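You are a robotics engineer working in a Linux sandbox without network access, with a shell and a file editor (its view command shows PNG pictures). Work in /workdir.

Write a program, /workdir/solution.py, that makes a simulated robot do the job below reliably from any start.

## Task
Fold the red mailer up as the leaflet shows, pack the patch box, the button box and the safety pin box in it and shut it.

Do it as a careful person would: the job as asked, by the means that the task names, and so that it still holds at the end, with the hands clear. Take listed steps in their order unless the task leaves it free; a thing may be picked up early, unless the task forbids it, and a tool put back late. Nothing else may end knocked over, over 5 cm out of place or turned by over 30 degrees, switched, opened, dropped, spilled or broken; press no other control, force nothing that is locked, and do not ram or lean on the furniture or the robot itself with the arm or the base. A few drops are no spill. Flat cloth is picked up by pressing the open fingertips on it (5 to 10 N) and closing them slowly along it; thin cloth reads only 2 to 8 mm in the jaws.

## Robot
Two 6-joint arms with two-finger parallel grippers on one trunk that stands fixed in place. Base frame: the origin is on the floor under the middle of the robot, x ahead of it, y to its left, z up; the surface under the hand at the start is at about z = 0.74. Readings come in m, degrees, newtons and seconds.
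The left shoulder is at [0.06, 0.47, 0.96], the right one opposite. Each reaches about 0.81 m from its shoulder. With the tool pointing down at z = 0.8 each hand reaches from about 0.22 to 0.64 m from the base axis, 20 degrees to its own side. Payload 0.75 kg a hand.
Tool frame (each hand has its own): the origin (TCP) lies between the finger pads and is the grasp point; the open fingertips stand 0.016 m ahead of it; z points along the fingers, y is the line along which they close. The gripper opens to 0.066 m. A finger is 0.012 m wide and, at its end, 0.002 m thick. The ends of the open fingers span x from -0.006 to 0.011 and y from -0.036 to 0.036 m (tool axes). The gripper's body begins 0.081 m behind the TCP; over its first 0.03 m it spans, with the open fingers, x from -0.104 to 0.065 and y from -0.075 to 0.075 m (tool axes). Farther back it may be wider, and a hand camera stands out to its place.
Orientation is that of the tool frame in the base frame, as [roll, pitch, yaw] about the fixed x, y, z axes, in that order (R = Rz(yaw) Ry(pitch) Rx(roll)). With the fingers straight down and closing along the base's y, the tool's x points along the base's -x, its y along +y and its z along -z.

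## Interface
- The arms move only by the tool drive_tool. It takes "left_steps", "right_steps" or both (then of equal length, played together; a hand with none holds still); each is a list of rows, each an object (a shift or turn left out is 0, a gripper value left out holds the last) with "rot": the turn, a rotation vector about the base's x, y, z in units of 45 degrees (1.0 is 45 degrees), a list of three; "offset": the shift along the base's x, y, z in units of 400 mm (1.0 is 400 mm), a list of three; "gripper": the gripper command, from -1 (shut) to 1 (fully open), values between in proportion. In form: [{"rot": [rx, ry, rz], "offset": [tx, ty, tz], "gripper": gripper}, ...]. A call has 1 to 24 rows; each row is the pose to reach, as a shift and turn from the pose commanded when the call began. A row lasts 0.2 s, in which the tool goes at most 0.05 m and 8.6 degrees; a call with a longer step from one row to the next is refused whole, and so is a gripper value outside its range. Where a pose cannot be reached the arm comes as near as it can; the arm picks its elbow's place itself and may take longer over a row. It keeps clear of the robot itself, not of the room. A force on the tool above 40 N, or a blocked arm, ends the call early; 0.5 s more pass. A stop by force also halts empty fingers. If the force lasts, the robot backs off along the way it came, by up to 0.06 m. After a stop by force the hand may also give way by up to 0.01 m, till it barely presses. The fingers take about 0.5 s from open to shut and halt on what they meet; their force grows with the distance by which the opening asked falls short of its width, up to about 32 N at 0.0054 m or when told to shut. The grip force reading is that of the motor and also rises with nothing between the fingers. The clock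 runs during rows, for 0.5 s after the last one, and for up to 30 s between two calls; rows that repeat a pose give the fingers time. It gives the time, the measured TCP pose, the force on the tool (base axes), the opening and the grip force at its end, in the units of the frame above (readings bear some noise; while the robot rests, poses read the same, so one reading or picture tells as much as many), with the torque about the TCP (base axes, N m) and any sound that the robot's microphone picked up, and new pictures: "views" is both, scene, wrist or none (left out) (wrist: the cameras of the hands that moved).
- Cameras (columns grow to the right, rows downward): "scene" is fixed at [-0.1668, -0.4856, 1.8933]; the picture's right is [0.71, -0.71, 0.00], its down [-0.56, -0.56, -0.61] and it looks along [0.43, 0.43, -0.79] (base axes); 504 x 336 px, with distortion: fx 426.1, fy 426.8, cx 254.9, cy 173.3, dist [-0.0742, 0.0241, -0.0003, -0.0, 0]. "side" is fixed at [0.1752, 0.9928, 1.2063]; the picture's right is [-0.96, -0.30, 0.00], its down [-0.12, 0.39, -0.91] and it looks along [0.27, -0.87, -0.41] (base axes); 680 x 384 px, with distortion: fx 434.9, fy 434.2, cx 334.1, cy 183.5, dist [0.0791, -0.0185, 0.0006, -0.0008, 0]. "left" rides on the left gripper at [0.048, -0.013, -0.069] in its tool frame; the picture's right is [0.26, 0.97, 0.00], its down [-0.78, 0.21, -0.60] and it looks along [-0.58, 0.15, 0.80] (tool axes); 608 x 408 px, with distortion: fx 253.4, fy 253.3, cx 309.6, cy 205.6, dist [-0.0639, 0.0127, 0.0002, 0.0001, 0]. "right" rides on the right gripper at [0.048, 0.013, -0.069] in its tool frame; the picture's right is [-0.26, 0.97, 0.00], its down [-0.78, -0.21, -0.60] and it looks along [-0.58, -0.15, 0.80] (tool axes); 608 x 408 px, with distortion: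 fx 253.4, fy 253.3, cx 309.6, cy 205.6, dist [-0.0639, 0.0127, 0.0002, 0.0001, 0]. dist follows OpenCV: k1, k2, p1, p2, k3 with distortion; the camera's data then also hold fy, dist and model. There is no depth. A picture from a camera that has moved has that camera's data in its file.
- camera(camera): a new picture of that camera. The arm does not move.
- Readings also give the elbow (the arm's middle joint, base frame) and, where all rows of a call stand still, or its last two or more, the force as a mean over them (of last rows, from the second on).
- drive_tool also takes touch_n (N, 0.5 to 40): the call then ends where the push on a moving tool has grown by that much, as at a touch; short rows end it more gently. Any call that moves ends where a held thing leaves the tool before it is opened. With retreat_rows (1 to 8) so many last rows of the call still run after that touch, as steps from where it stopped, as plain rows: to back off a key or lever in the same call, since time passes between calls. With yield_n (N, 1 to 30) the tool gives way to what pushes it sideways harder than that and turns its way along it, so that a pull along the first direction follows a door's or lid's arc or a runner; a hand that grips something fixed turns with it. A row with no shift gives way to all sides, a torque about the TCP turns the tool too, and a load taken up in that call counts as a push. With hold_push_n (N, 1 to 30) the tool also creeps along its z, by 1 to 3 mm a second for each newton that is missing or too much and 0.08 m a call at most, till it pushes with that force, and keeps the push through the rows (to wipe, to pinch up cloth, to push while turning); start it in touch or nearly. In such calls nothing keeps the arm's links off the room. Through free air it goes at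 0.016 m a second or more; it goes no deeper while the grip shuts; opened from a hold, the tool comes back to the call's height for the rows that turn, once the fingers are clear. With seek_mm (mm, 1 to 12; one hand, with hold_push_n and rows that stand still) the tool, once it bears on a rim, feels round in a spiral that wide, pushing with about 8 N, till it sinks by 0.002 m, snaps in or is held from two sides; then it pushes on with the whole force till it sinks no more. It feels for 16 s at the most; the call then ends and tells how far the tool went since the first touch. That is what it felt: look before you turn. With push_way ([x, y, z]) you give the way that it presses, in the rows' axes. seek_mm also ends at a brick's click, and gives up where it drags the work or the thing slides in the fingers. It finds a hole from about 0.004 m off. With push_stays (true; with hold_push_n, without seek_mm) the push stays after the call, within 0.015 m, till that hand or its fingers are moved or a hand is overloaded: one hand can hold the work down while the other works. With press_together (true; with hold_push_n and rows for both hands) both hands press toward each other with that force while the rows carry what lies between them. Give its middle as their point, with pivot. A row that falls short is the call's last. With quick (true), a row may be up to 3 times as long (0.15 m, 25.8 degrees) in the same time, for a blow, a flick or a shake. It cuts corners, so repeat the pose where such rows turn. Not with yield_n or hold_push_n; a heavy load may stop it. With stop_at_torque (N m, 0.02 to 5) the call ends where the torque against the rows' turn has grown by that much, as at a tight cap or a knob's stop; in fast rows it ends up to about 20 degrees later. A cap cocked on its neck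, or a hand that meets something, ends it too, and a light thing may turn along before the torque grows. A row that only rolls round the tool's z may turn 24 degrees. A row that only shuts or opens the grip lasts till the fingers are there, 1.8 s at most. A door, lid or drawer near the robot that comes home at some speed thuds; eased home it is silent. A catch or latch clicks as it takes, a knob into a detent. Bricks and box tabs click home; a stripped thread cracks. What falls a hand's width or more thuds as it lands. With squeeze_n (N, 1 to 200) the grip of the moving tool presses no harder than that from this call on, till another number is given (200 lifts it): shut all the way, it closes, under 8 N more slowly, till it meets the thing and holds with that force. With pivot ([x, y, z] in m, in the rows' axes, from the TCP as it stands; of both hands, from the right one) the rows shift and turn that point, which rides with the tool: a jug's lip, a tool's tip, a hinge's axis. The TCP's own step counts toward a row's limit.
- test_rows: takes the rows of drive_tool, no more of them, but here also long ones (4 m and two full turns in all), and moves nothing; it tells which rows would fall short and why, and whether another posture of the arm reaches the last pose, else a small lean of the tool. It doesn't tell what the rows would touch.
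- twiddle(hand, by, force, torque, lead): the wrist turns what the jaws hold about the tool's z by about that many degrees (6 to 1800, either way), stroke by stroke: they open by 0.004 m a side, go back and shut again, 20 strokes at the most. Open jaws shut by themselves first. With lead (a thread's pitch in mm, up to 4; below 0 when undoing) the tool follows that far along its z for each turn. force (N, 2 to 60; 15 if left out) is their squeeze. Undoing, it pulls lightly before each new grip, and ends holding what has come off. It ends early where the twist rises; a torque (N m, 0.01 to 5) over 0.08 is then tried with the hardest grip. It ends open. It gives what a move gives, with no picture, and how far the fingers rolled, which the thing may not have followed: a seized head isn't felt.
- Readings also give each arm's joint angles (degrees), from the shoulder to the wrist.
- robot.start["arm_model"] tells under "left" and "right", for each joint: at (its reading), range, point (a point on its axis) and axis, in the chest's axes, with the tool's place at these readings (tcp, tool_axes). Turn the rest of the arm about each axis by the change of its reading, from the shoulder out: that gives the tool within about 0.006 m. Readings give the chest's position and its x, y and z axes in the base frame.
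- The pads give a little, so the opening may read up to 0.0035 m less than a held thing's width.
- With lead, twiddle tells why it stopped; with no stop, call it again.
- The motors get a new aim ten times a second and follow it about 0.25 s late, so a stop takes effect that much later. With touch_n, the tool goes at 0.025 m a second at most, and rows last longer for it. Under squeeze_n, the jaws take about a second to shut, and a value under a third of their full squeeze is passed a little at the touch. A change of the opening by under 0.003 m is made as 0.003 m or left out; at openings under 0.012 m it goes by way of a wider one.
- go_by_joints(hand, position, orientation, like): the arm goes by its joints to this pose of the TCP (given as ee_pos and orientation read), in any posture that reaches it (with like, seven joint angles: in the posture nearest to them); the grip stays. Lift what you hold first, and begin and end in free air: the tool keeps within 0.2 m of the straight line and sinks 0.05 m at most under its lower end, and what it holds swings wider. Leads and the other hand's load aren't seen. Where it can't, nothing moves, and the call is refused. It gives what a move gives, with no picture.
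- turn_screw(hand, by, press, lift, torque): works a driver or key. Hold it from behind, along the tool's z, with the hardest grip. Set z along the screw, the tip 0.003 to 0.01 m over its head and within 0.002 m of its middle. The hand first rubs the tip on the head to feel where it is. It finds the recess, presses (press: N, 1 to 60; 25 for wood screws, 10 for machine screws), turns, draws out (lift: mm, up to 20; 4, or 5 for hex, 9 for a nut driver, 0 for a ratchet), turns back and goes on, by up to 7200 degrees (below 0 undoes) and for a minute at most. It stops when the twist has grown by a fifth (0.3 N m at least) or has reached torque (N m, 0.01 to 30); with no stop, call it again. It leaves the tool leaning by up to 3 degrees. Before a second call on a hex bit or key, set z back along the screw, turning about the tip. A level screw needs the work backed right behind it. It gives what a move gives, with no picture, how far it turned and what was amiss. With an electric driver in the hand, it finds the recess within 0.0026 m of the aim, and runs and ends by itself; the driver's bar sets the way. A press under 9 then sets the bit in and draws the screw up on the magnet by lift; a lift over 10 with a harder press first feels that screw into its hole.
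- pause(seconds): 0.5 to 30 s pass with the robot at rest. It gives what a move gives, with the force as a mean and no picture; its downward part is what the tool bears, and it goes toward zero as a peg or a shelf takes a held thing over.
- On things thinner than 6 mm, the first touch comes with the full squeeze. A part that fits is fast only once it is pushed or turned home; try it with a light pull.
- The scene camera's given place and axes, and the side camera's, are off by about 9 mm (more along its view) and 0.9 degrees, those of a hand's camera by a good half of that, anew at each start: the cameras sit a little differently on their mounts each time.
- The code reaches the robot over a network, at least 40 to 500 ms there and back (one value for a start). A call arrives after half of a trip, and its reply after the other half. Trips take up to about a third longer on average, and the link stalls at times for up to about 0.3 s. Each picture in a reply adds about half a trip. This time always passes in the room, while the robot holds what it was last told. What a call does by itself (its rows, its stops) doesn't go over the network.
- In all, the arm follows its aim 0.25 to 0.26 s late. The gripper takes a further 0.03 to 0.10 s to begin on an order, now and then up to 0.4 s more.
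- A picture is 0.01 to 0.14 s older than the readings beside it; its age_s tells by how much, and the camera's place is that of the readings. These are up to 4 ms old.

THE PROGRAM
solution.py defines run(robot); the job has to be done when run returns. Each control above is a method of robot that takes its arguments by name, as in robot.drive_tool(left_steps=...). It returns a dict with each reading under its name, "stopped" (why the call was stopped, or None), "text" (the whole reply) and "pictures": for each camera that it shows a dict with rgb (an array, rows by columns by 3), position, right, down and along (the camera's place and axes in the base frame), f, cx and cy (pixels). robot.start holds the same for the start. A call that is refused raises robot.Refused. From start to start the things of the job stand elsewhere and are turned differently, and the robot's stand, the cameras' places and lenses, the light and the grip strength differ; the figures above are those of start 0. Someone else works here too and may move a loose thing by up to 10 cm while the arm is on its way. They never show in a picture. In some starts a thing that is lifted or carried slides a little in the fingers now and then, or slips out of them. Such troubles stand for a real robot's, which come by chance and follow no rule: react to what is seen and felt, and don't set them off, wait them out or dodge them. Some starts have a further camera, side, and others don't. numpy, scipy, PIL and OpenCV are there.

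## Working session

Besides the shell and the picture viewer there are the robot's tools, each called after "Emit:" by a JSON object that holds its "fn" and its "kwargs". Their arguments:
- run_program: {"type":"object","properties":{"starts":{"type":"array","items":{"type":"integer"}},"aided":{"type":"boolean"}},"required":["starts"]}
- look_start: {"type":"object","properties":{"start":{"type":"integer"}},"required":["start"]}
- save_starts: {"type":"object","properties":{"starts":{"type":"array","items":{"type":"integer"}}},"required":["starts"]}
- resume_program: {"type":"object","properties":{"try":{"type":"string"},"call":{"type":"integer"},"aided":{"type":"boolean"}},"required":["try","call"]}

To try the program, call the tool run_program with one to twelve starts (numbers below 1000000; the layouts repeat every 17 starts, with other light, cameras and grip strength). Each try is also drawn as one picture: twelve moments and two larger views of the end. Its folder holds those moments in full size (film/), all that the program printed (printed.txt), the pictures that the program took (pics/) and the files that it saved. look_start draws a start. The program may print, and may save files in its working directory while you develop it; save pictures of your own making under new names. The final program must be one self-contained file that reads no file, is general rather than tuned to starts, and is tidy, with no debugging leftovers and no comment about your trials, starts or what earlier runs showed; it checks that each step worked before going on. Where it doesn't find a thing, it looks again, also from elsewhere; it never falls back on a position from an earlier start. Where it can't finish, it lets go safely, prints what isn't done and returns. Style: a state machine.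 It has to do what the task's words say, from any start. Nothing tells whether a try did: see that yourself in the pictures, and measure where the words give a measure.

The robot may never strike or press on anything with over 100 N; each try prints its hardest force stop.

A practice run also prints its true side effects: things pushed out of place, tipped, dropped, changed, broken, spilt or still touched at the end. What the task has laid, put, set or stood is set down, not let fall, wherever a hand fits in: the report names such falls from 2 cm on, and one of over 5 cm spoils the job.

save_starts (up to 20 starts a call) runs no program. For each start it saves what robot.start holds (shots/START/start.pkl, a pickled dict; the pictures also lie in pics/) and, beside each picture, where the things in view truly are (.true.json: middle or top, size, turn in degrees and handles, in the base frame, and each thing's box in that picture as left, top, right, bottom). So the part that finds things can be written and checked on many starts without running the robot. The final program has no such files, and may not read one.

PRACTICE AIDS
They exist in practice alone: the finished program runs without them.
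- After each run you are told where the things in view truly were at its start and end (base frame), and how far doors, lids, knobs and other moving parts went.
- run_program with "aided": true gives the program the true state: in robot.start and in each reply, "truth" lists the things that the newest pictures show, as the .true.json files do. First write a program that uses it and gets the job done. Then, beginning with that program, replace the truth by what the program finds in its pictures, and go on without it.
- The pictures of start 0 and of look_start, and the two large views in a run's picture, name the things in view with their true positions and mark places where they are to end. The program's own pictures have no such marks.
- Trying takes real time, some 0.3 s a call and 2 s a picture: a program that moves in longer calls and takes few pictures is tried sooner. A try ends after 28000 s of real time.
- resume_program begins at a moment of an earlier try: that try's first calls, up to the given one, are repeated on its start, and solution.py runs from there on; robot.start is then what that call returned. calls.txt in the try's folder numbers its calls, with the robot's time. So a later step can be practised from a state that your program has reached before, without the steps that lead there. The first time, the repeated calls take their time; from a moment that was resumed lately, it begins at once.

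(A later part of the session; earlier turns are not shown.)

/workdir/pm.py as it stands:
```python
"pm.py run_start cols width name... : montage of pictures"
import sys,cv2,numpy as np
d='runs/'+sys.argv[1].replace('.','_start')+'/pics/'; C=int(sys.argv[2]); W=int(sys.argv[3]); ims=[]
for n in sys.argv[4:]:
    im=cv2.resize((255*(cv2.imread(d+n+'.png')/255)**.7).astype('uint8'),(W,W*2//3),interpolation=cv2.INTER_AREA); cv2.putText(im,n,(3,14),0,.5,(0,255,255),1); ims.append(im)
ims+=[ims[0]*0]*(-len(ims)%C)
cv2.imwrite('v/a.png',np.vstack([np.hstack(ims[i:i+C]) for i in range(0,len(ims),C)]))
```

View /workdir/v/end.png

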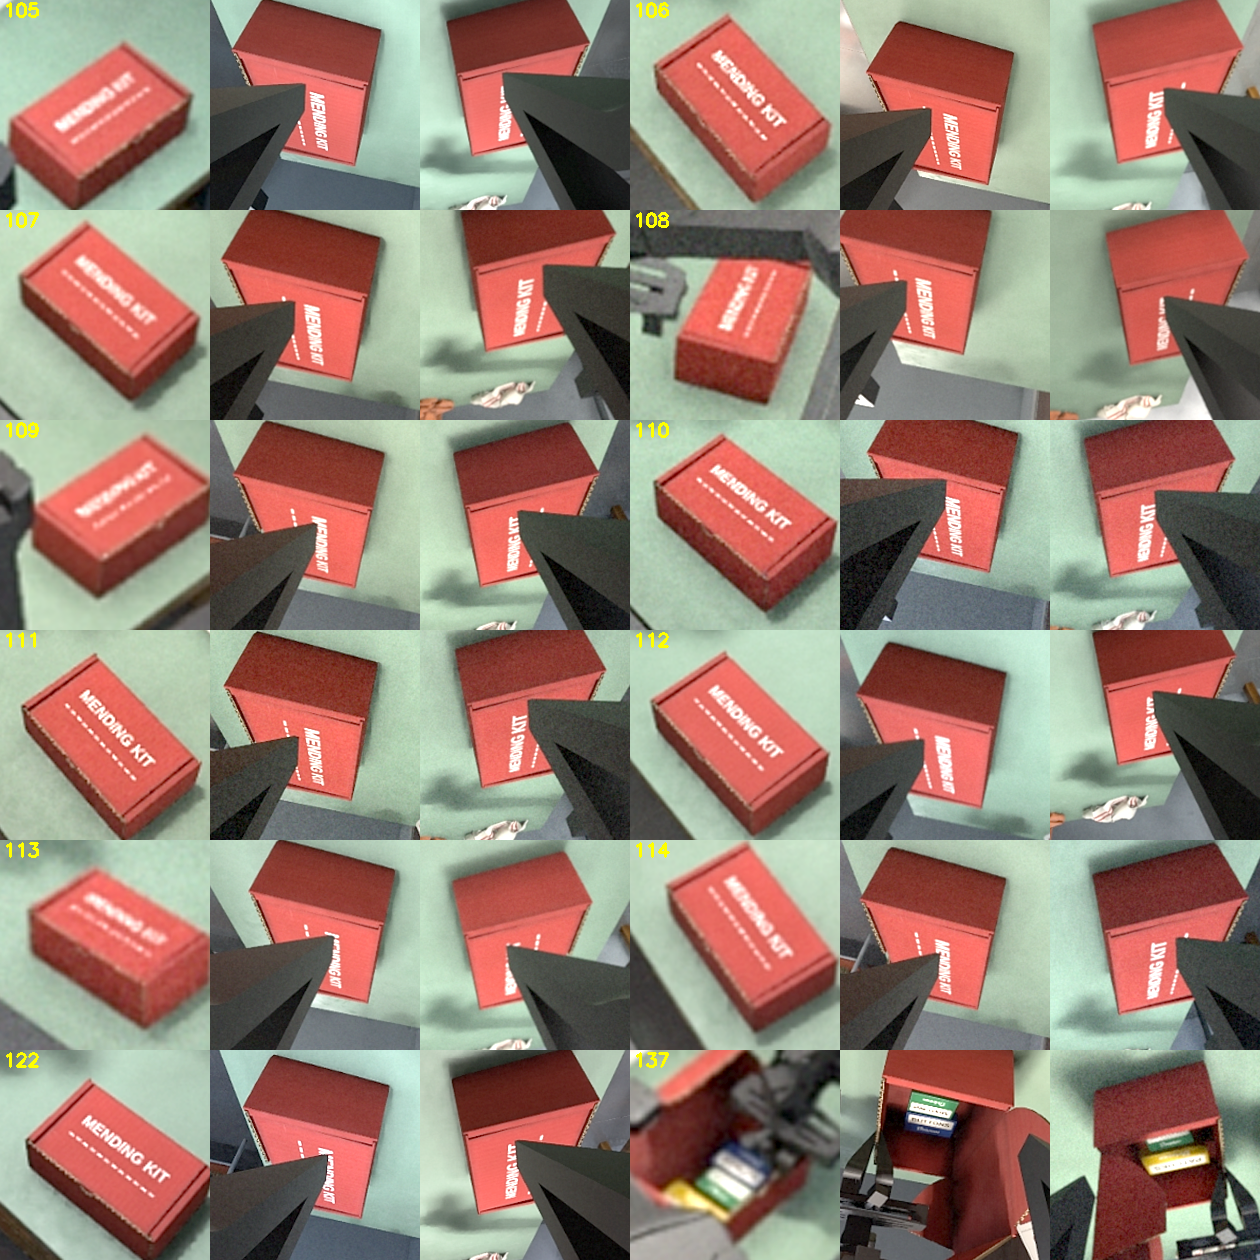

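```bash
cd /workdir && ls runs/084_start137/pics/*.png | xargs -n1 basename | sort -n | tail -6 | tr '\n' ' '; cat endv.py; L=$(ls runs/084_start137/pics/*.png | xargs -n1 basename | sort -n | tail -3 | sed 's/.png//' | tr '\n' ' '); python3 pm.py 084.137 4 330 767_right 772_right 782_right 803_right 808_right 813_right 829_right 834_right 839_right 857_right 866_right 874_right 899_right $L
```

```text
1009_scene.png 1010_left.png 1011_right.png 1026_scene.png 1027_left.png 1028_right.png import sys,glob,json,numpy as np,cv2
run=sys.argv[1]; tiles=[]
def crop(f,P,half,size=210):
    d=json.load(open(f[:-4]+'.json')); im=cv2.imread(f)
    g=lambda *k:next(d[x] for x in k if x in d)
    t=np.array(g('position')); R=np.array([d['right'],d['down'],d['along']]); v=R@(P-t); f_=g('f','fx')
    u,w=d['cx']+f_*v[0]/v[2],d['cy']+f_*v[1]/v[2]; h=f_*half/v[2]
    M=np.array([[size/2/h,0,size/2-u*size/2/h],[0,size/2/h,size/2-w*size/2/h]])
    o=cv2.warpAffine(im,M,(size,size),flags=cv2.INTER_CUBIC).astype(float)
    return (255*np.clip(o/np.percentile(o,99),0,1)**0.7).astype('uint8')
for d in sorted(glob.glob(f'runs/{run}_start*'),key=lambda s:int(s.split('start')[1])):
    row=[crop(sorted(glob.glob(d+f'/pics/*_{c}.png'))[-1],np.array([.375,.008,.79]),.13) for c in ('scene','left','right')]
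    cv2.putText(row[0],d.split('start')[1],(3,16),0,.6,(0,255,255),2); tiles.append(np.hstack(row))
if len(tiles)%2: tiles.append(tiles[0]*0)
cv2.imwrite('v/end.png',np.vstack([np.hstack(tiles[i:i+2]) for i in range(0,len(tiles),2)]))
```

View /workdir/v/a.png

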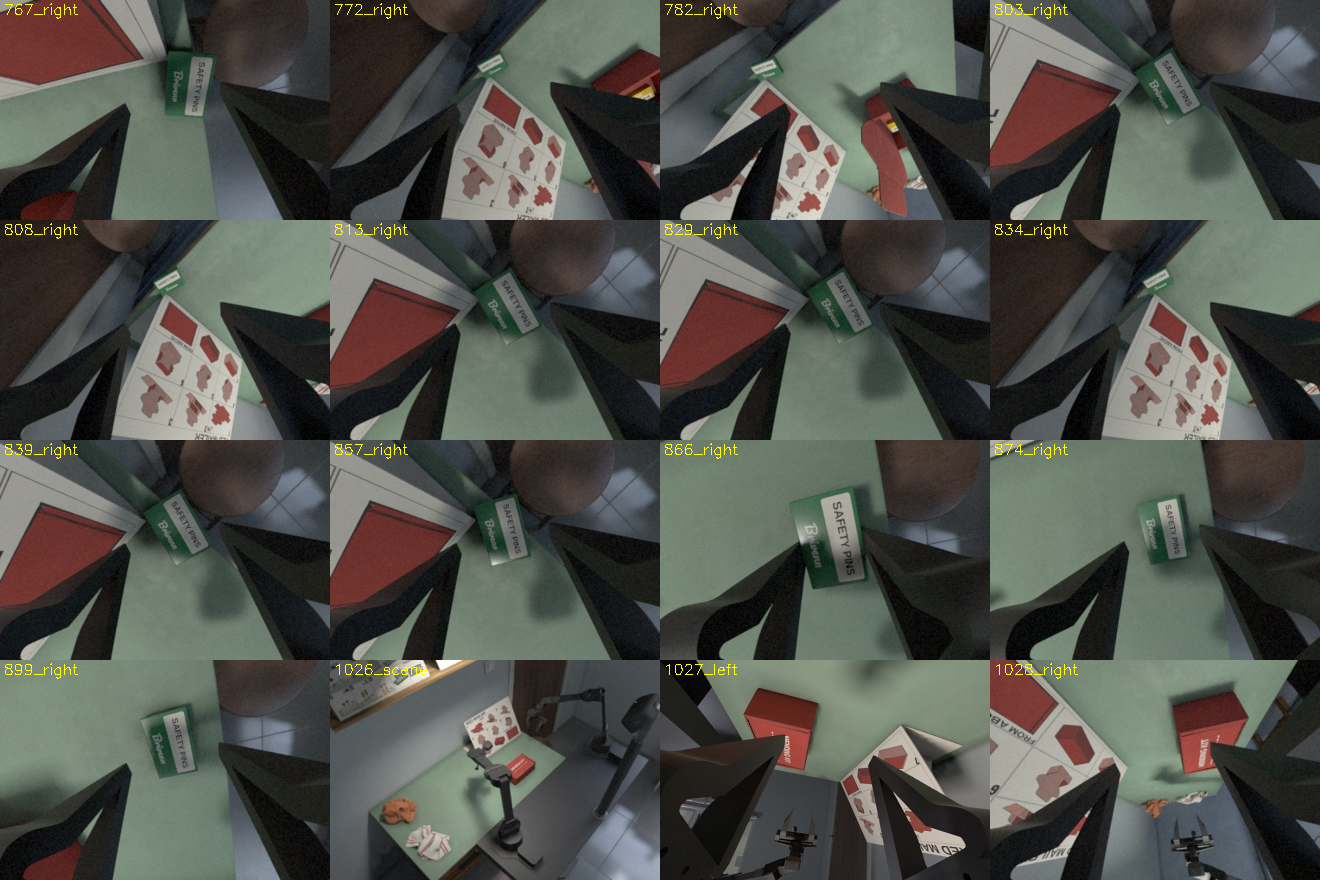

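```bash
cd /workdir && sed -i "s|sorted(glob.glob(d+f'/pics/\*_{c}.png'))\[-1\]|max(glob.glob(d+f'/pics/*_{c}.png'),key=lambda p:int(p.split('/')[-1].split('_')[0]))|" endv.py; ls runs/084_start137/pics/*.png | xargs -n1 basename | sort -n | awk -F_ '$1<720' | sed 's/.png//;s/_right/R/;s/_left/L/;s/_scene/S/' | tr '\n' ' '; ls runs/084_start137/film
```

```text
000L 000R 000S 000_side 005S 009L 012L 016L 020L 024L 028L 032L 037R 041R 044R 048R 052R 056S 060R 061S 064R 065S 068R 069S 074R 086R 097R 102R 113R 125R 130R 144R 149R 158R 167R 171S 172L 184S 185L 190S 191L 203S 204L 208S 209L 220S 221L 225S 226L 239S 240L 244S 247L 250L 253L 256L 261R 264R 267R 270R 273R 277R 280R 283R 286S 298S 299L 329S 330L 333S 334L 358S 359L 370S 371L 388S 389L 398S 399L 417S 418R 427S 428R 438S 439R 447S 448R 452S 453R 454L 477S 478R 479L 486S 487R 492S 493R 494L 504S 505R 510S 511R 512L 519S 520R 531S 532R 540S 541R 546S 547L 548R 571S 572L 573R 592S 593L 606S 607L 623S 624R 633R 646R 660S 661R 662L 664R 675S 676R 677L 679R 687R 703R 715S 716R 717L 719R 00_0s.png
01_229s.png
02_586s.png
03_851s.png
04_1056s.png
05_1303s.png
06_1580s.png
07_1665s.png
08_1795s.png
09_1894s.png
10_2007s.png
11_2098s.png
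```

View /workdir/runs/084_start137/film.png

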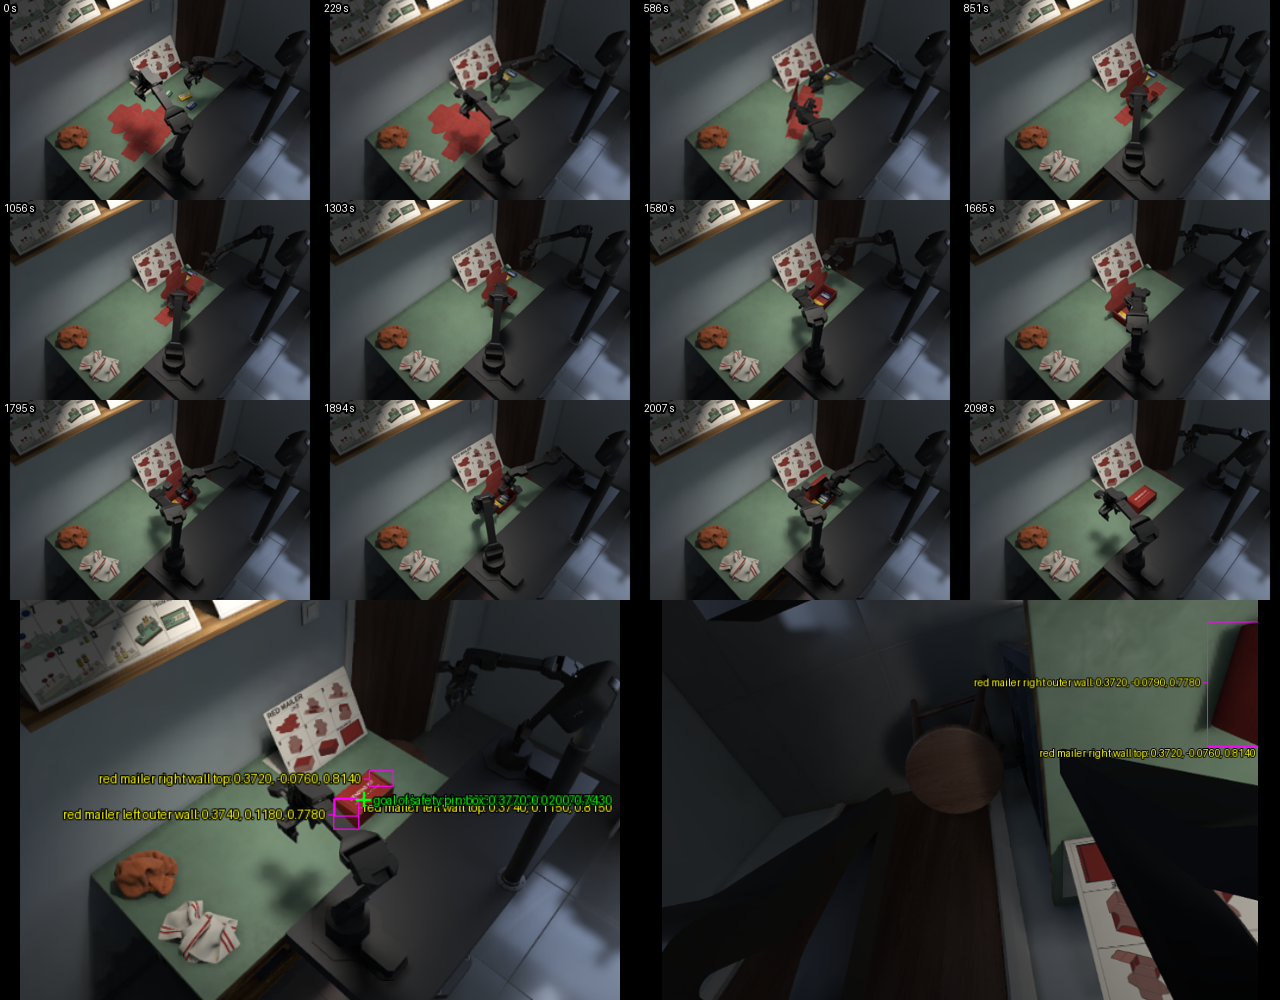

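```bash
cd /workdir && python3 pm.py 084.137 4 330 097_right 125_right 130_right 144_right 149_right 158_right 167_right 261_right 264_right 283_right 418_right 453_right 548_right 633_right 687_right 767_right
```

```text
(no output)
```

View /workdir/v/a.png

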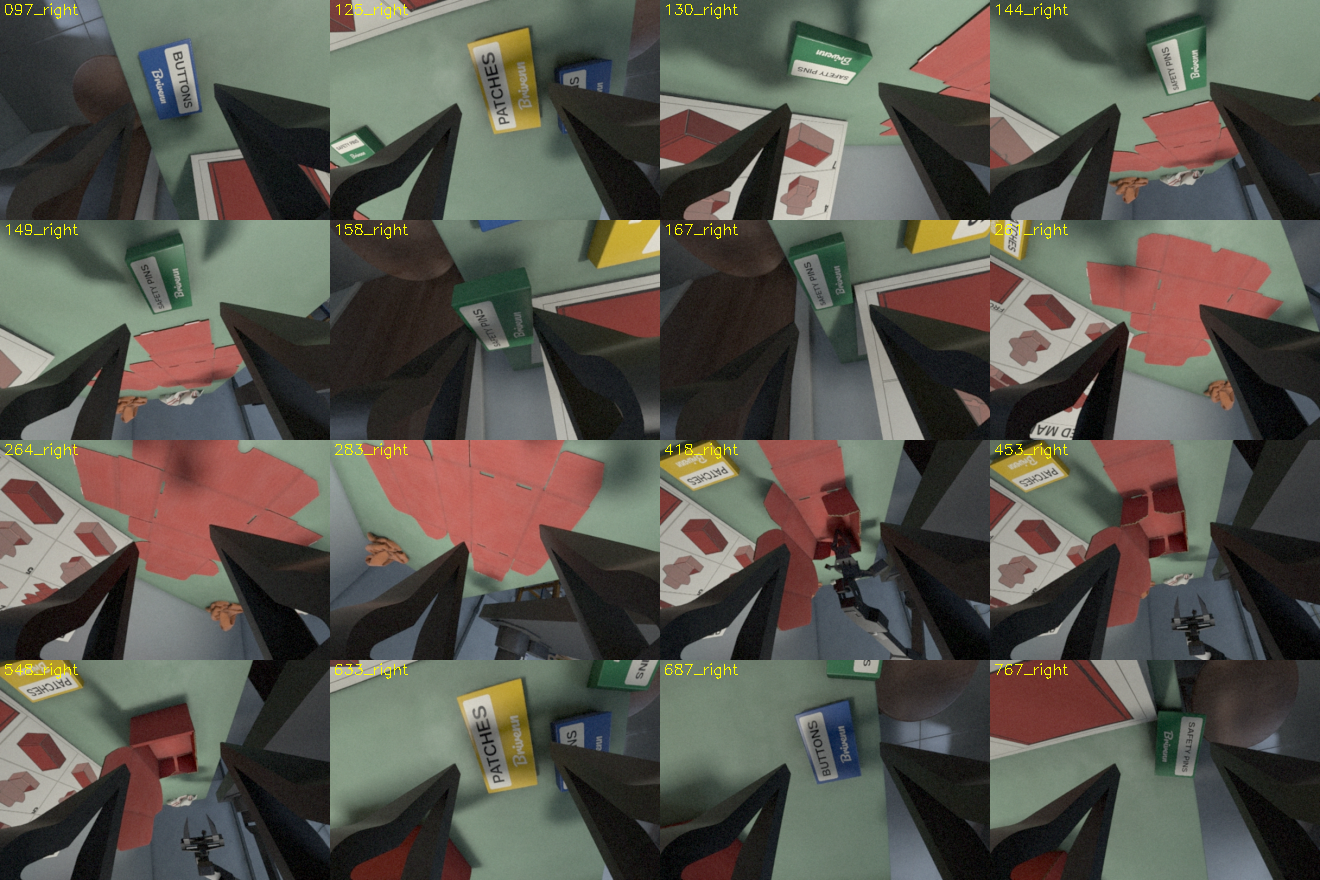

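```bash
cd /workdir && cat mk.sh; cat rep.sh; ls -d runs/*/ | while read d; do ls $d/ck_*.pkl >/dev/null 2>&1 && echo -n "$(basename $d) "; done | tr ' ' '\n' | tail -42 | tr '\n' ' '; echo; grep -n "def bare_table" -A34 solution.py; grep -n "def clearance" -B8 -A16 solution.py; grep -n "^class Carton" -A50 solution.py; grep -n "def make_cartons" -A8 solution.py
```

```text
#!/bin/bash
# mk.sh [run call [state]] : dev build (STOP env = state name at which to stop); mk.sh final : the real program
cd /workdir; for f in src/*.py; do cat $f; echo; echo; done | sed -e :a -e '/^\n*$/{$d;N;ba' -e '}' | cat -s | python3 -c "
import sys,re
s=sys.stdin.read(); s=re.sub(r'\n\n(def |class )',r'\n\n\n\1',s); s=re.sub(r'(\n +\S[^\n]*\n)\n([A-Z_]+[A-Z_, ]* = )',r'\1\n\n\2',s); sys.stdout.write(s)" > core.py
if [ "$1" = final ]; then cp core.py solution.py; else
R=None; [ -n "$1" ] && R="('$1',$2)"
{ cat core.py; echo "RESUME=$R; START=${3:-None}; STOP='$STOP'"; cat dev2.py; [ -f extra.py ] && cat extra.py; } > solution.py; fi
python3 -c "import solution"
#!/bin/bash
# rep.sh NNN : failures and last survey per start
for d in /workdir/runs/$1_start*; do echo "== ${d##*/} $(tail -1 $d/out.txt)"; grep -E "FAILED|Stopped|stopped|Gave|UNSEEN|Traceback|Error|unsettled|no fit|!!|short by" $d/out.txt | cut -c1-130; grep survey $d/out.txt | tail -1 | cut -c1-130; done
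063_start1 063_start11 063_start13 063_start14 063_start2 063_start5 063_start9 064_start1 065_start1 066_start1 067_start1 068_start1 069_start10 069_start12 069_start14 069_start15 069_start16 069_start18 069_start3 069_start30 069_start4 069_start6 069_start7 069_start8 070_start12 070_start15 070_start37 070_start39 070_start40 070_start41 070_start43 070_start44 070_start45 070_start48 070_start51 070_start53 073_start69 073_start86 082_start74 082_start81 082_start88 082_start90 
669:def bare_table(view):
670-    """The cells of the grid in which a picture shows the table's own colour."""
671-    c = cv2.blur(from_above(view), (2, 2))
672-    tint, green = c / (c.sum(2, keepdims=True) + 1e-6) - 1 / 3, is_table(c)
673-    if green.sum() < 500:
674-        return green & False
675-    usual = np.median(tint[green], 0)
676-    return green & (np.linalg.norm(tint - usual, axis=2) < 0.55 * np.linalg.norm(usual))
677-
678-
679-def cells(grid, P):
680-    """The values of a grid at these points."""
681-    i, j = np.moveaxis(np.round((P[..., :2] - GRID[0, 0]) / CELL).astype(int), -1, 0)
682-    return grid[np.clip(i, 0, grid.shape[0] - 1), np.clip(j, 0, grid.shape[1] - 1)]
683-
684-
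685-def clearance(free):
686-    """How far each cell of a grid lies from the nearest one that is not free."""
687-    return cv2.distanceTransform(free.astype('uint8'), cv2.DIST_L2, 5) * CELL
688-
689-
690-def make_cartons():
691-    return [Carton('patch box', (95, 52, 16), is_yellow), Carton('button box', (70, 46, 16), is_blue),
692-            Carton('safety pin box', (60, 40, 16), is_green)]
693-
694-
695-PLAY = A([0.19, 0.47, 0.42, 0.2, 0.21, 0.22])
696-PLAY_PER_LOAD = A([0, 0.09, 0, 0, 0, 0])
697-SAG_PER_LOAD = A([0, 0.205, 0.09, 0.68, 0.38, 0])
698-GIVE = A([0.44, 0.2, 0.2, 0.7, 0.42, 2.0])
699-ROLL_SHORT = A([0, 0, 0, 0, 0, 9])
700-TIP_IN_TOOL = A([0.0033, 0, 0.0162])
701-UPPER_ARM, FOREARM, HAND = A([0.05955, 0, 0.3]), 0.3, 0.1997
702-OPEN = 0.066
703-
677-
678-
679-def cells(grid, P):
680-    """The values of a grid at these points."""
681-    i, j = np.moveaxis(np.round((P[..., :2] - GRID[0, 0]) / CELL).astype(int), -1, 0)
682-    return grid[np.clip(i, 0, grid.shape[0] - 1), np.clip(j, 0, grid.shape[1] - 1)]
683-
684-
685:def clearance(free):
686-    """How far each cell of a grid lies from the nearest one that is not free."""
687-    return cv2.distanceTransform(free.astype('uint8'), cv2.DIST_L2, 5) * CELL
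688-
689-
690-def make_cartons():
691-    return [Carton('patch box', (95, 52, 16), is_yellow), Carton('button box', (70, 46, 16), is_blue),
692-            Carton('safety pin box', (60, 40, 16), is_green)]
693-
694-
695-PLAY = A([0.19, 0.47, 0.42, 0.2, 0.21, 0.22])
696-PLAY_PER_LOAD = A([0, 0.09, 0, 0, 0, 0])
697-SAG_PER_LOAD = A([0, 0.205, 0.09, 0.68, 0.38, 0])
698-GIVE = A([0.44, 0.2, 0.2, 0.7, 0.42, 2.0])
699-ROLL_SHORT = A([0, 0, 0, 0, 0, 9])
700-TIP_IN_TOOL = A([0.0033, 0, 0.0162])
701-UPPER_ARM, FOREARM, HAND = A([0.05955, 0, 0.3]), 0.3, 0.1997
530:class Carton:
531-    """One of the small boxes as a shape; its parameters are its place, its yaw and its pitch."""
532-
533-    def __init__(self, name, size, paint):
534-        self.name, self.size, self.paint = name, A(size) / 1000, paint
535-        self.centre, self.yaw, self.pitch, self.on_card = None, 0.0, 0.0, False
536-
537-    def frames(self, x):
538-        return A([rz(x[3]) @ rot(EY, x[4])]), A([x[:3]])
539-
540-    def edges(self, view, Rs, ts):
541-        """The edges of its silhouette."""
542-        eye, half, found = (view.t - ts[0]) @ Rs[0], self.size / 2, []
543-        for i, j, k in ((0, 1, 2), (1, 2, 0), (2, 0, 1)):
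544-            for a, b in ((1, 1), (1, -1), (-1, 1), (-1, -1)):
545-                if (a * eye[j] > half[j]) != (b * eye[k] > half[k]):
546-                    out = a * np.eye(3)[j] + b * np.eye(3)[k]
547-                    for s in np.arange(0.003 - half[i], half[i] - 0.002, 0.003):
548-                        found.append((out * half + s * np.eye(3)[i], np.eye(3)[i], out))
549-        P, along, out = (A(column) @ Rs[0].T for column in zip(*found))
550-        seen = view.sees(P + ts[0])
551-        return [(self.on_ground, np.zeros(seen.sum(), int), P[seen] + ts[0], along[seen], out[seen])]
552-
553-    def on_ground(self, c):
554-        """Rates each step of the profiles c as a change from this box, which may glare, to what it lies on."""
555-        own = self.paint(c)
556-        if self.on_card:
557-            ground, inside = is_card(c) & ~own, own | ((c.min(2) > 45) & (redness(c) < 0.1))
558-        else:
559-            ground, inside = (is_table(c) | is_card(c)) & ~own, own | is_white(c)
560-        ok = (inside[:, :-14] | inside[:, 2:-12] | inside[:, 4:-10]) & ground[:, 12:-2] & ground[:, 14:]
561-        tint = c / (c.sum(2, keepdims=True) + 12)
562-        score = np.where(ok, abs(tint[:, 5:-9] - tint[:, 9:-5]).sum(2), -9)
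563-        beyond = tint[np.arange(len(c)), score.argmax(1) + 13]
564-        return score, 500 * abs(tint - beyond[:, None]).sum(2)
565-
566-    def footprint(self, margin=(0, 0)):
567-        """Points that cover its outline from above."""
568-        x, y = self.size[:2] / 2 + margin
569-        grid = np.stack(np.meshgrid(np.linspace(-x, x, 9), np.linspace(-y, y, 5), [0]), -1).reshape(-1, 3)
570-        return self.centre + grid @ rz(self.yaw).T
571-
572-    def moved(self, centre, yaw):
573-        other = copy.copy(self)
574-        other.centre, other.yaw = centre, yaw
575-        return other
576-
577-    def covers(self, P, margin=(0, 0)):
578-        """Which of the points lie over or under it."""
579-        return np.all(abs((P - self.centre) @ rz(self.yaw))[..., :2] < self.size[:2] / 2 + margin, -1)
580-
690:def make_cartons():
691-    return [Carton('patch box', (95, 52, 16), is_yellow), Carton('button box', (70, 46, 16), is_blue),
692-            Carton('safety pin box', (60, 40, 16), is_green)]
693-
694-
695-PLAY = A([0.19, 0.47, 0.42, 0.2, 0.21, 0.22])
696-PLAY_PER_LOAD = A([0, 0.09, 0, 0, 0, 0])
697-SAG_PER_LOAD = A([0, 0.205, 0.09, 0.68, 0.38, 0])
698-GIVE = A([0.44, 0.2, 0.2, 0.7, 0.42, 2.0])
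```

```bash
cd /workdir && STOP='slide the blank' ./mk.sh && cat dev2.py | head -70
```

```text
# appended to the real program in dev builds: logging, truth comparison, checkpoints
import sys; sys.path.insert(0,'/workdir')
import lab, pickle, time
NAMES={'front':'front wall','back':'back wall','lid':'lid','tuck':'tuck flap'}
for _s,_w in (('l','left'),('r','right')):
    NAMES.update({_s+'fe':_w+' front ear',_s+'be':_w+' back ear',_s+'w':_w+' lid wing',_s+'o':_w+' outer wall',_s+'t':_w+' wall top',_s+'i':_w+' inner wall'})
def exact_place(T):
    m=T['red mailer']; pl=Place(m['centre'][0],m['centre'][1],m['yaw']+90); U=[(0,0)]; V=[m['centre'][:2]]
    for n,u in (('front wall',(-59,0)),('back wall',(59,0)),('left outer wall',(0,98.3)),('right outer wall',(0,-98.3))):
        if n in T: U.append(u); V.append(T[n]['pivot'][:2])
    U=A(U)/1000; V=A(V); f=least_squares(lambda x:np.append((U@rz(x[2])[:2,:2].T+x[:2]-V).ravel(),(x[2]-pl.yaw)*.001),[pl.x,pl.y,pl.yaw]); return Place(*f.x)
_fs,_fm=fit_shape,fit_mailer; LAST=[None]
def fit_shape(*a): LAST[0]=_fs(*a); return LAST[0]
def fit_mailer(*a):
    r=_fm(*a); x,sp,hit=LAST[0]; return r|dict(hits=int(hit.sum()),sought=len(hit),vague=max(sp[0],sp[1],sp[2]/500))
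class Dev(Job):
    def true(self):
        P=self.rig.robot; return {k:P.ALL[n]['now'] for k,n in NAMES.items() if n in P.ALL}
    def perr(self):
        T=self.rig.robot.ALL
        if 'red mailer' not in T: return '(%.3f %.3f %.0f)'%(self.place.x,self.place.y,self.place.yaw)
        e=exact_place(T); return '(%.3f %.3f %.0f) err %.1f %.1f %.1f'%(e.x,e.y,e.yaw,*e.local(self.place.t)[:2],self.place.yaw-e.yaw)+(' tilt%d'%T['red mailer']['tilt'] if T['red mailer']['tilt'] else '')
    def survey(self,*arms,**g):
        P=self.rig.robot; before=(self.place,dict(self.angles)); look=self.rig.look; got=[]
        self.rig.look=lambda *e:(got.append(look(*e)),got[-1])[1]
        try: best=super().survey(*arms,**g)
        except Unseen:
            print('   [%d] UNSEEN'%P.n); pickle.dump(dict(n=P.n,views=[dict(v.__dict__,rgb=v.rgb.astype('uint8')) for v in got[0]],place=before[0].__dict__,angles=before[1],guess=g,true=self.true(),T=dict(P.ALL)),open('sv_%04d.pkl'%P.n,'wb')); raise
        finally: del self.rig.look
        t=self.true(); ks=[k for k in self.angles if k in g or (k in('front','back','lid') and abs(self.angles[k])>3) or abs(t.get(k,self.angles[k])-self.angles[k])>5]
        print('   [%d] survey %s h%d/%d v%.1f '%(P.n,self.perr(),best['hits'],best['sought'],best['vague']*1000)+' '.join('%s=%.0f%s'%(k,self.angles[k],'/%.0f'%t[k] if k in t else '') for k in ks))
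        pickle.dump(dict(n=P.n,views=[dict(v.__dict__,rgb=v.rgb.astype('uint8')) for v in got[0]],place=before[0].__dict__,angles=before[1],guess=g,true=t,T=dict(P.ALL)),open('sv_%04d.pkl'%P.n,'wb'))
        return best
    def pinches(self,arm,a,b):
        ok=super().pinches(arm,a,b); print('   [%d] width %.1f%s'%(self.rig.robot.n,arm.width*1000,'' if ok else ' !!')); return ok
    def take_sights(self,c):
        ok=super().take_sights(c); print('   sights',[len(e.sights) for e in (self.scene,*self.rig.arms)],'fingers',[len(a.finger_fits) for a in self.rig.arms],'miss %.2f'%MISS[-1] if MISS else '',self.place and self.perr(),self.left.offsets,self.right.offsets); return ok
    def boxes(self):
        T=self.rig.robot.ALL; out=[]
        for b in self.cartons:
            if b.centre is None: continue
            s='%s (%.3f %.3f %.0f)'%(b.name[:3],*b.centre[:2],wrap(b.yaw,180))
            if b.name in T: t=T[b.name]; s+=' err %s'%np.append((b.centre-t['centre'])*1e3,wrap(b.yaw-t['yaw'],180)).round()+(' tilt%d'%t['tilt'] if t.get('tilt') else '')
            out.append(s)
        return '; '.join(out)
    def attempt(self,state):
        name=state.name; P=self.rig.robot
        if name=='look at the mailer': super().attempt(state); return
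        i=[s[0] for s in self.states()].index(name)
        if STOP and name==STOP: raise Trouble('dev stop')
        print('[%d] t=%.0f #%d %s'%(P.n,P.time,i,name)); lab.save2(self,P.n,i)
        ok=super().attempt(state)
        if 'box' in name: print('   ',self.boxes())
        if not ok: print('   FAILED',name,' '.join('%s=%.0f'%kv for kv in self.true().items() if abs(kv[1])>3))
        return ok
MISS=[]; _cal=calibrate
def calibrate(*a):
    r=_cal(*a); MISS.append(r[1]); return r
def recal(job):
    if job.places:
        job.places,m=calibrate((job.scene,*job.rig.arms),job.places); print('recal %.2f'%m)
        for a in job.rig.arms: a.goal=a.tip(a.aim)
_settle=Rig.settle; SET=[]
def _s(self,arm):
    log=[]; mv=self.move
    def note(): log.append(dict(n=self.robot.n,side=arm.side,e=arm.tip()[0]-arm.goal[0],q=arm.q.copy(),aim=arm.solve(*arm.goal,arm.aim),way=arm.way.copy(),trim=arm.trim.copy(),cmd=arm.inverse(*arm.command,arm.q),load=arm.loads(arm.q)))
    self.move=lambda *a,**k:(mv(*a,**k),note()); note()
    try: _settle(self,arm)
    finally: del self.move
    SET.append(log); pickle.dump(SET,open('settle.pkl','wb'))
```

Emit:
{"fn": "run_program", "kwargs": {"starts": [137,154,120], "aided": true}}

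```text
start 137: the program ran to its end; ended at 277 s after 144 calls; force stops 0; side effects: none; picture: runs/085_start137/film.png
truly, at the start (base frame, m): red mailer middle [0.37, 0.355, 0.741], turned -79.0 degrees; patch box middle [0.386, -0.039, 0.748], turned -107.0 degrees; red mailer inside top [0.374, 0.356, 0.743], turned -79.0 degrees; button box middle [0.296, -0.005, 0.748], turned -90.0 degrees; safety pin box middle [0.494, 0.028, 0.748], turned -81.0 degrees; red mailer right inner wall middle [0.411, 0.145, 0.741], turned to 0.0 degrees (shut 90.0, open 0.0); red mailer right front ear middle [0.301, 0.218, 0.741], turned to -0.0 degrees (shut 90.0, open 0.0); red mailer right wall top middle [0.404, 0.183, 0.741], turned to 0.0 degrees (shut 90.0, open 0.0); red mailer right outer wall middle [0.396, 0.222, 0.741], turned to -0.0 degrees (shut 90.0, open 0.0); red mailer front wall middle [0.277, 0.337, 0.741], turned to 0.0 degrees (shut 90.0, open 0.0); red mailer right back ear middle [0.486, 0.254, 0.741], turned to 0.0 degrees (shut 90.0, open 0.0); red mailer left outer wall middle [0.344, 0.487, 0.741], turned to -0.0 degrees (shut 90.0, open 0.0); red mailer left front ear middle [0.255, 0.456, 0.741], turned to -0.0 degrees (shut 90.0, open 0.0); red mailer back wall middle [0.464, 0.373, 0.741], turned to -0.0 degrees (shut 90.0, open 0.0); red mailer left wall top middle [0.337, 0.527, 0.741], turned to 0.0 degrees (shut 90.0, open 0.0); red mailer left back ear middle [0.439, 0.492, 0.741], turned to 0.0 degrees (shut 90.0, open 0.0)
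truly, at the end (base frame, m): red mailer middle [0.37, 0.355, 0.741], turned -79.0 degrees; patch box middle [0.532, -0.202, 0.748], turned 0.0 degrees; red mailer inside top [0.374, 0.356, 0.743], turned -79.0 degrees; button box middle [0.5, -0.27, 0.748], turned 0.0 degrees; safety pin box middle [0.583, -0.293, 0.748], turned 179.0 degrees; red mailer left front ear middle [0.255, 0.456, 0.741], turned to -0.0 degrees (shut 90.0, open 0.0); red mailer front wall middle [0.277, 0.337, 0.741], turned to 0.0 degrees (shut 90.0, open 0.0); red mailer left outer wall middle [0.344, 0.487, 0.741], turned to -0.0 degrees (shut 90.0, open 0.0); red mailer left wall top middle [0.337, 0.527, 0.741], turned to 0.0 degrees (shut 90.0, open 0.0); red mailer left inner wall middle [0.329, 0.565, 0.741], turned to 0.0 degrees (shut 90.0, open 0.0); red mailer left back ear middle [0.439, 0.492, 0.741], turned to 0.0 degrees (shut 90.0, open 0.0); red mailer back wall middle [0.464, 0.373, 0.741], turned to -0.0 degrees (shut 90.0, open 0.0); red mailer right front ear middle [0.301, 0.218, 0.741], turned to -0.0 degrees (shut 90.0, open 0.0); red mailer right outer wall middle [0.396, 0.222, 0.741], turned to -0.0 degrees (shut 90.0, open 0.0); red mailer right back ear middle [0.486, 0.254, 0.741], turned to 0.0 degrees (shut 90.0, open 0.0); red mailer right wall top middle [0.404, 0.183, 0.741], turned to 0.0 degrees (shut 90.0, open 0.0)
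truly, parts that move: red mailer right inner wall turns from 90 (shut) to 0 (open) degrees: 0 at the start, 0 to 0 on the way, 0 at the end; red mailer right front ear turns from 90 (shut) to 0 (open) degrees: -0 at the start, -0 to -0 on the way, -0 at the end; red mailer right wall top turns from 90 (shut) to 0 (open) degrees: 0 at the start, 0 to 0 on the way, 0 at the end; red mailer right outer wall turns from 90 (shut) to 0 (open) degrees: -0 at the start, -0 to -0 on the way, -0 at the end; red mailer front wall turns from 90 (shut) to 0 (open) degrees: 0 at the start, 0 to 0 on the way, 0 at the end; red mailer right back ear turns from 90 (shut) to 0 (open) degrees: 0 at the start, 0 to 0 on the way, 0 at the end; red mailer left outer wall turns from 90 (shut) to 0 (open) degrees: -0 at the start, -0 to -0 on the way, -0 at the end; red mailer left front ear turns from 90 (shut) to 0 (open) degrees: -0 at the start, -0 to -0 on the way, -0 at the end

start 154: the program ran to its end; ended at 236 s after 144 calls; force stops 0; side effects: none; picture: runs/085_start154/film.png
truly, at the start (base frame, m): red mailer middle [0.37, 0.355, 0.741], turned -79.0 degrees; patch box middle [0.386, -0.039, 0.748], turned -107.0 degrees; red mailer inside top [0.374, 0.356, 0.743], turned -79.0 degrees; button box middle [0.296, -0.005, 0.748], turned -90.0 degrees; safety pin box middle [0.494, 0.028, 0.748], turned -81.0 degrees; red mailer front wall middle [0.277, 0.337, 0.741], turned to 0.0 degrees (shut 90.0, open 0.0); red mailer left front ear middle [0.255, 0.456, 0.741], turned to -0.0 degrees (shut 90.0, open 0.0); red mailer left outer wall middle [0.344, 0.487, 0.741], turned to -0.0 degrees (shut 90.0, open 0.0); red mailer back wall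 middle [0.464, 0.373, 0.741], turned to -0.0 degrees (shut 90.0, open 0.0); red mailer right front ear middle [0.301, 0.218, 0.741], turned to -0.0 degrees (shut 90.0, open 0.0); red mailer right outer wall middle [0.396, 0.222, 0.741], turned to -0.0 degrees (shut 90.0, open 0.0); red mailer left wall top middle [0.337, 0.527, 0.741], turned to 0.0 degrees (shut 90.0, open 0.0); red mailer left back ear middle [0.439, 0.492, 0.741], turned to 0.0 degrees (shut 90.0, open 0.0); red mailer right back ear middle [0.486, 0.254, 0.741], turned to 0.0 degrees (shut 90.0, open 0.0); red mailer right wall top middle [0.404, 0.183, 0.741], turned to 0.0 degrees (shut 90.0, open 0.0); red mailer left inner wall middle [0.329, 0.565, 0.741], turned to 0.0 degrees (shut 90.0, open 0.0)
truly, at the end (base frame, m): red mailer middle [0.37, 0.355, 0.741], turned -79.0 degrees; patch box middle [0.532, -0.201, 0.748], turned 0.0 degrees; red mailer inside top [0.374, 0.356, 0.743], turned -79.0 degrees; button box middle [0.501, -0.27, 0.748], turned 0.0 degrees; safety pin box middle [0.274, -0.229, 0.748], turned -90.0 degrees; red mailer left front ear middle [0.255, 0.456, 0.741], turned to -0.0 degrees (shut 90.0, open 0.0); red mailer front wall middle [0.277, 0.337, 0.741], turned to 0.0 degrees (shut 90.0, open 0.0); red mailer left outer wall middle [0.344, 0.487, 0.741], turned to -0.0 degrees (shut 90.0, open 0.0); red mailer left wall top middle [0.337, 0.527, 0.741], turned to 0.0 degrees (shut 90.0, open 0.0); red mailer left inner wall middle [0.329, 0.565, 0.741], turned to 0.0 degrees (shut 90.0, open 0.0); red mailer left back ear middle [0.439, 0.492, 0.741], turned to 0.0 degrees (shut 90.0, open 0.0); red mailer back wall middle [0.464, 0.373, 0.741], turned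 to -0.0 degrees (shut 90.0, open 0.0); red mailer right front ear middle [0.301, 0.218, 0.741], turned to -0.0 degrees (shut 90.0, open 0.0); red mailer right outer wall middle [0.396, 0.222, 0.741], turned to -0.0 degrees (shut 90.0, open 0.0); red mailer right back ear middle [0.486, 0.254, 0.741], turned to 0.0 degrees (shut 90.0, open 0.0); red mailer right wall top middle [0.404, 0.183, 0.741], turned to 0.0 degrees (shut 90.0, open 0.0)
truly, parts that move: red mailer front wall turns from 90 (shut) to 0 (open) degrees: 0 at the start, 0 to 0 on the way, 0 at the end; red mailer left front ear turns from 90 (shut) to 0 (open) degrees: -0 at the start, -0 to -0 on the way, -0 at the end; red mailer left outer wall turns from 90 (shut) to 0 (open) degrees: -0 at the start, -0 to -0 on the way, -0 at the end; red mailer back wall turns from 90 (shut) to 0 (open) degrees: -0 at the start, -0 to -0 on the way, -0 at the end; red mailer right front ear turns from 90 (shut) to 0 (open) degrees: -0 at the start, -0 to -0 on the way, -0 at the end; red mailer right outer wall turns from 90 (shut) to 0 (open) degrees: -0 at the start, -0 to -0 on the way, -0 at the end; red mailer left wall top turns from 90 (shut) to 0 (open) degrees: 0 at the start, 0 to 0 on the way, 0 at the end; red mailer left back ear turns from 90 (shut) to 0 (open) degrees: 0 at the start, 0 to 0 on the way, 0 at the end

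start 120: the program ran to its end; ended at 223 s after 137 calls; force stops 0; side effects: none; picture: runs/085_start120/film.png
truly, at the start (base frame, m): red mailer middle [0.37, 0.355, 0.741], turned -79.0 degrees; patch box middle [0.386, -0.039, 0.748], turned -107.0 degrees; red mailer inside top [0.374, 0.356, 0.743], turned -79.0 degrees; button box middle [0.296, -0.005, 0.748], turned -90.0 degrees; safety pin box middle [0.494, 0.028, 0.748], turned -81.0 degrees; red mailer front wall middle [0.277, 0.337, 0.741], turned to 0.0 degrees (shut 90.0, open 0.0); red mailer right inner wall middle [0.411, 0.145, 0.741], turned to 0.0 degrees (shut 90.0, open 0.0); red mailer left front ear middle [0.255, 0.456, 0.741], turned to -0.0 degrees (shut 90.0, open 0.0); red mailer left outer wall middle [0.344, 0.487, 0.741], turned to -0.0 degrees (shut 90.0, open 0.0); red mailer back wall middle [0.464, 0.373, 0.741], turned to -0.0 degrees (shut 90.0, open 0.0); red mailer right wall top middle [0.404, 0.183, 0.741], turned to 0.0 degrees (shut 90.0, open 0.0); red mailer right front ear middle [0.301, 0.218, 0.741], turned to -0.0 degrees (shut 90.0, open 0.0); red mailer left wall top middle [0.337, 0.527, 0.741], turned to 0.0 degrees (shut 90.0, open 0.0); red mailer right outer wall middle [0.396, 0.222, 0.741], turned to -0.0 degrees (shut 90.0, open 0.0); red mailer left back ear middle [0.439, 0.492, 0.741], turned to 0.0 degrees (shut 90.0, open 0.0); red mailer right back ear middle [0.486, 0.254, 0.741], turned to 0.0 degrees (shut 90.0, open 0.0)
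truly, at the end (base frame, m): red mailer middle [0.37, 0.355, 0.741], turned -79.0 degrees; patch box middle [0.532, -0.2, 0.748], turned 0.0 degrees; red mailer inside top [0.374, 0.356, 0.743], turned -79.0 degrees; button box middle [0.5, -0.269, 0.748], turned 0.0 degrees; safety pin box middle [0.273, -0.229, 0.748], turned -90.0 degrees; red mailer left front ear middle [0.255, 0.456, 0.741], turned to -0.0 degrees (shut 90.0, open 0.0); red mailer front wall middle [0.277, 0.337, 0.741], turned to 0.0 degrees (shut 90.0, open 0.0); red mailer left outer wall middle [0.344, 0.487, 0.741], turned to -0.0 degrees (shut 90.0, open 0.0); red mailer left wall top middle [0.337, 0.527, 0.741], turned to 0.0 degrees (shut 90.0, open 0.0); red mailer left inner wall middle [0.329, 0.565, 0.741], turned to 0.0 degrees (shut 90.0, open 0.0); red mailer left back ear middle [0.439, 0.492, 0.741], turned to 0.0 degrees (shut 90.0, open 0.0); red mailer back wall middle [0.464, 0.373, 0.741], turned to -0.0 degrees (shut 90.0, open 0.0); red mailer right front ear middle [0.301, 0.218, 0.741], turned to -0.0 degrees (shut 90.0, open 0.0); red mailer right outer wall middle [0.396, 0.222, 0.741], turned to -0.0 degrees (shut 90.0, open 0.0); red mailer right back ear middle [0.486, 0.254, 0.741], turned to 0.0 degrees (shut 90.0, open 0.0); red mailer right wall top middle [0.404, 0.183, 0.741], turned to 0.0 degrees (shut 90.0, open 0.0)
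truly, parts that move: red mailer front wall turns from 90 (shut) to 0 (open) degrees: 0 at the start, 0 to 0 on the way, 0 at the end; red mailer right inner wall turns from 90 (shut) to 0 (open) degrees: 0 at the start, 0 to 0 on the way, 0 at the end; red mailer left front ear turns from 90 (shut) to 0 (open) degrees: -0 at the start, -0 to -0 on the way, -0 at the end; red mailer left outer wall turns from 90 (shut) to 0 (open) degrees: -0 at the start, -0 to -0 on the way, -0 at the end; red mailer back wall turns from 90 (shut) to 0 (open) degrees: -0 at the start, -0 to -0 on the way, -0 at the end; red mailer right wall top turns from 90 (shut) to 0 (open) degrees: 0 at the start, 0 to 0 on the way, 0 at the end; red mailer right front ear turns from 90 (shut) to 0 (open) degrees: -0 at the start, -0 to -0 on the way, -0 at the end; red mailer left wall top turns from 90 (shut) to 0 (open) degrees: 0 at the start, 0 to 0 on the way, 0 at the end
```

```bash
cd /workdir && ./mk.sh final && cmp solution.py old/final_084.py; cat runs/085_start137/out.txt | cut -c1-200 | tail -40; ls runs/085_start137
```

```text
[0] t=0 #0 find the blank
   sights [2, 7, 5] fingers [5, 4] miss 0.61 (0.370 0.355 11) err 7.4 -4.5 -0.0 [-0.9 -0.2 -0.   4.7 -2.6  0.3] [-0.2  0.1 -0.   0.5 -1.9  2.2]
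[44] t=74 #1 find the boxes
    pat (0.394 -0.043 72) err [ 8. -4.  1. -1.]; but (0.304 -0.009 -89) err [ 8. -4.  1.  1.]; saf (0.502 0.022 -82) err [ 8. -6. -1. -1.]
[56] t=92 #2 set the button box aside
   [66] width 44.7
   [70] width 44.7
    pat (0.394 -0.043 72) err [ 8. -4.  1. -1.]; but (0.507 -0.274 0) err [ 7. -4. -2.  0.]; saf (0.502 0.022 -82) err [ 8. -6. -1. -1.]
[79] t=146 #3 set the patch box aside
   [86] width 50.8
   [90] width 50.8
    pat (0.539 -0.206 -0) err [ 7. -4. -1. -0.]; but (0.507 -0.274 0) err [ 7. -4. -2.  0.]; saf (0.502 0.022 -82) err [ 8. -6. -1. -1.]
[102] t=194 #4 set the safety pin box aside
   [118] no fit safety pin box
   [129] width 39.0
   [133] width 39.0
    pat (0.539 -0.206 -0) err [ 7. -4. -1. -0.]; but (0.507 -0.274 0) err [ 7. -4. -2.  0.]; saf (0.590 -0.297 -1) err [ 7. -4. -2.  0.]
Gave up: dev stop. Not done: slide the blank, measure the blank, lift the wing, fold the back wall, lift the front edge, fold the front wall, shift the tray, fold the left front ear, fold the left bac
real time 306 s
bx_0056_but.pkl
bx_0056_pat.pkl
bx_0056_saf.pkl
bx_0060_but.pkl
bx_0070_but.pkl
bx_0079_but.pkl
bx_0083_pat.pkl
bx_0090_pat.pkl
bx_0102_pat.pkl
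bx_0106_saf.pkl
bx_0118_saf.pkl
bx_0122_saf.pkl
bx_0133_saf.pkl
bx_0142_saf.pkl
calls.txt
ck_0000.pkl
ck_0044.pkl
ck_0056.pkl
ck_0079.pkl
ck_0102.pkl
film
film.png
log.pkl
out.txt
pics
printed.txt
settle.pkl
solution.py
```

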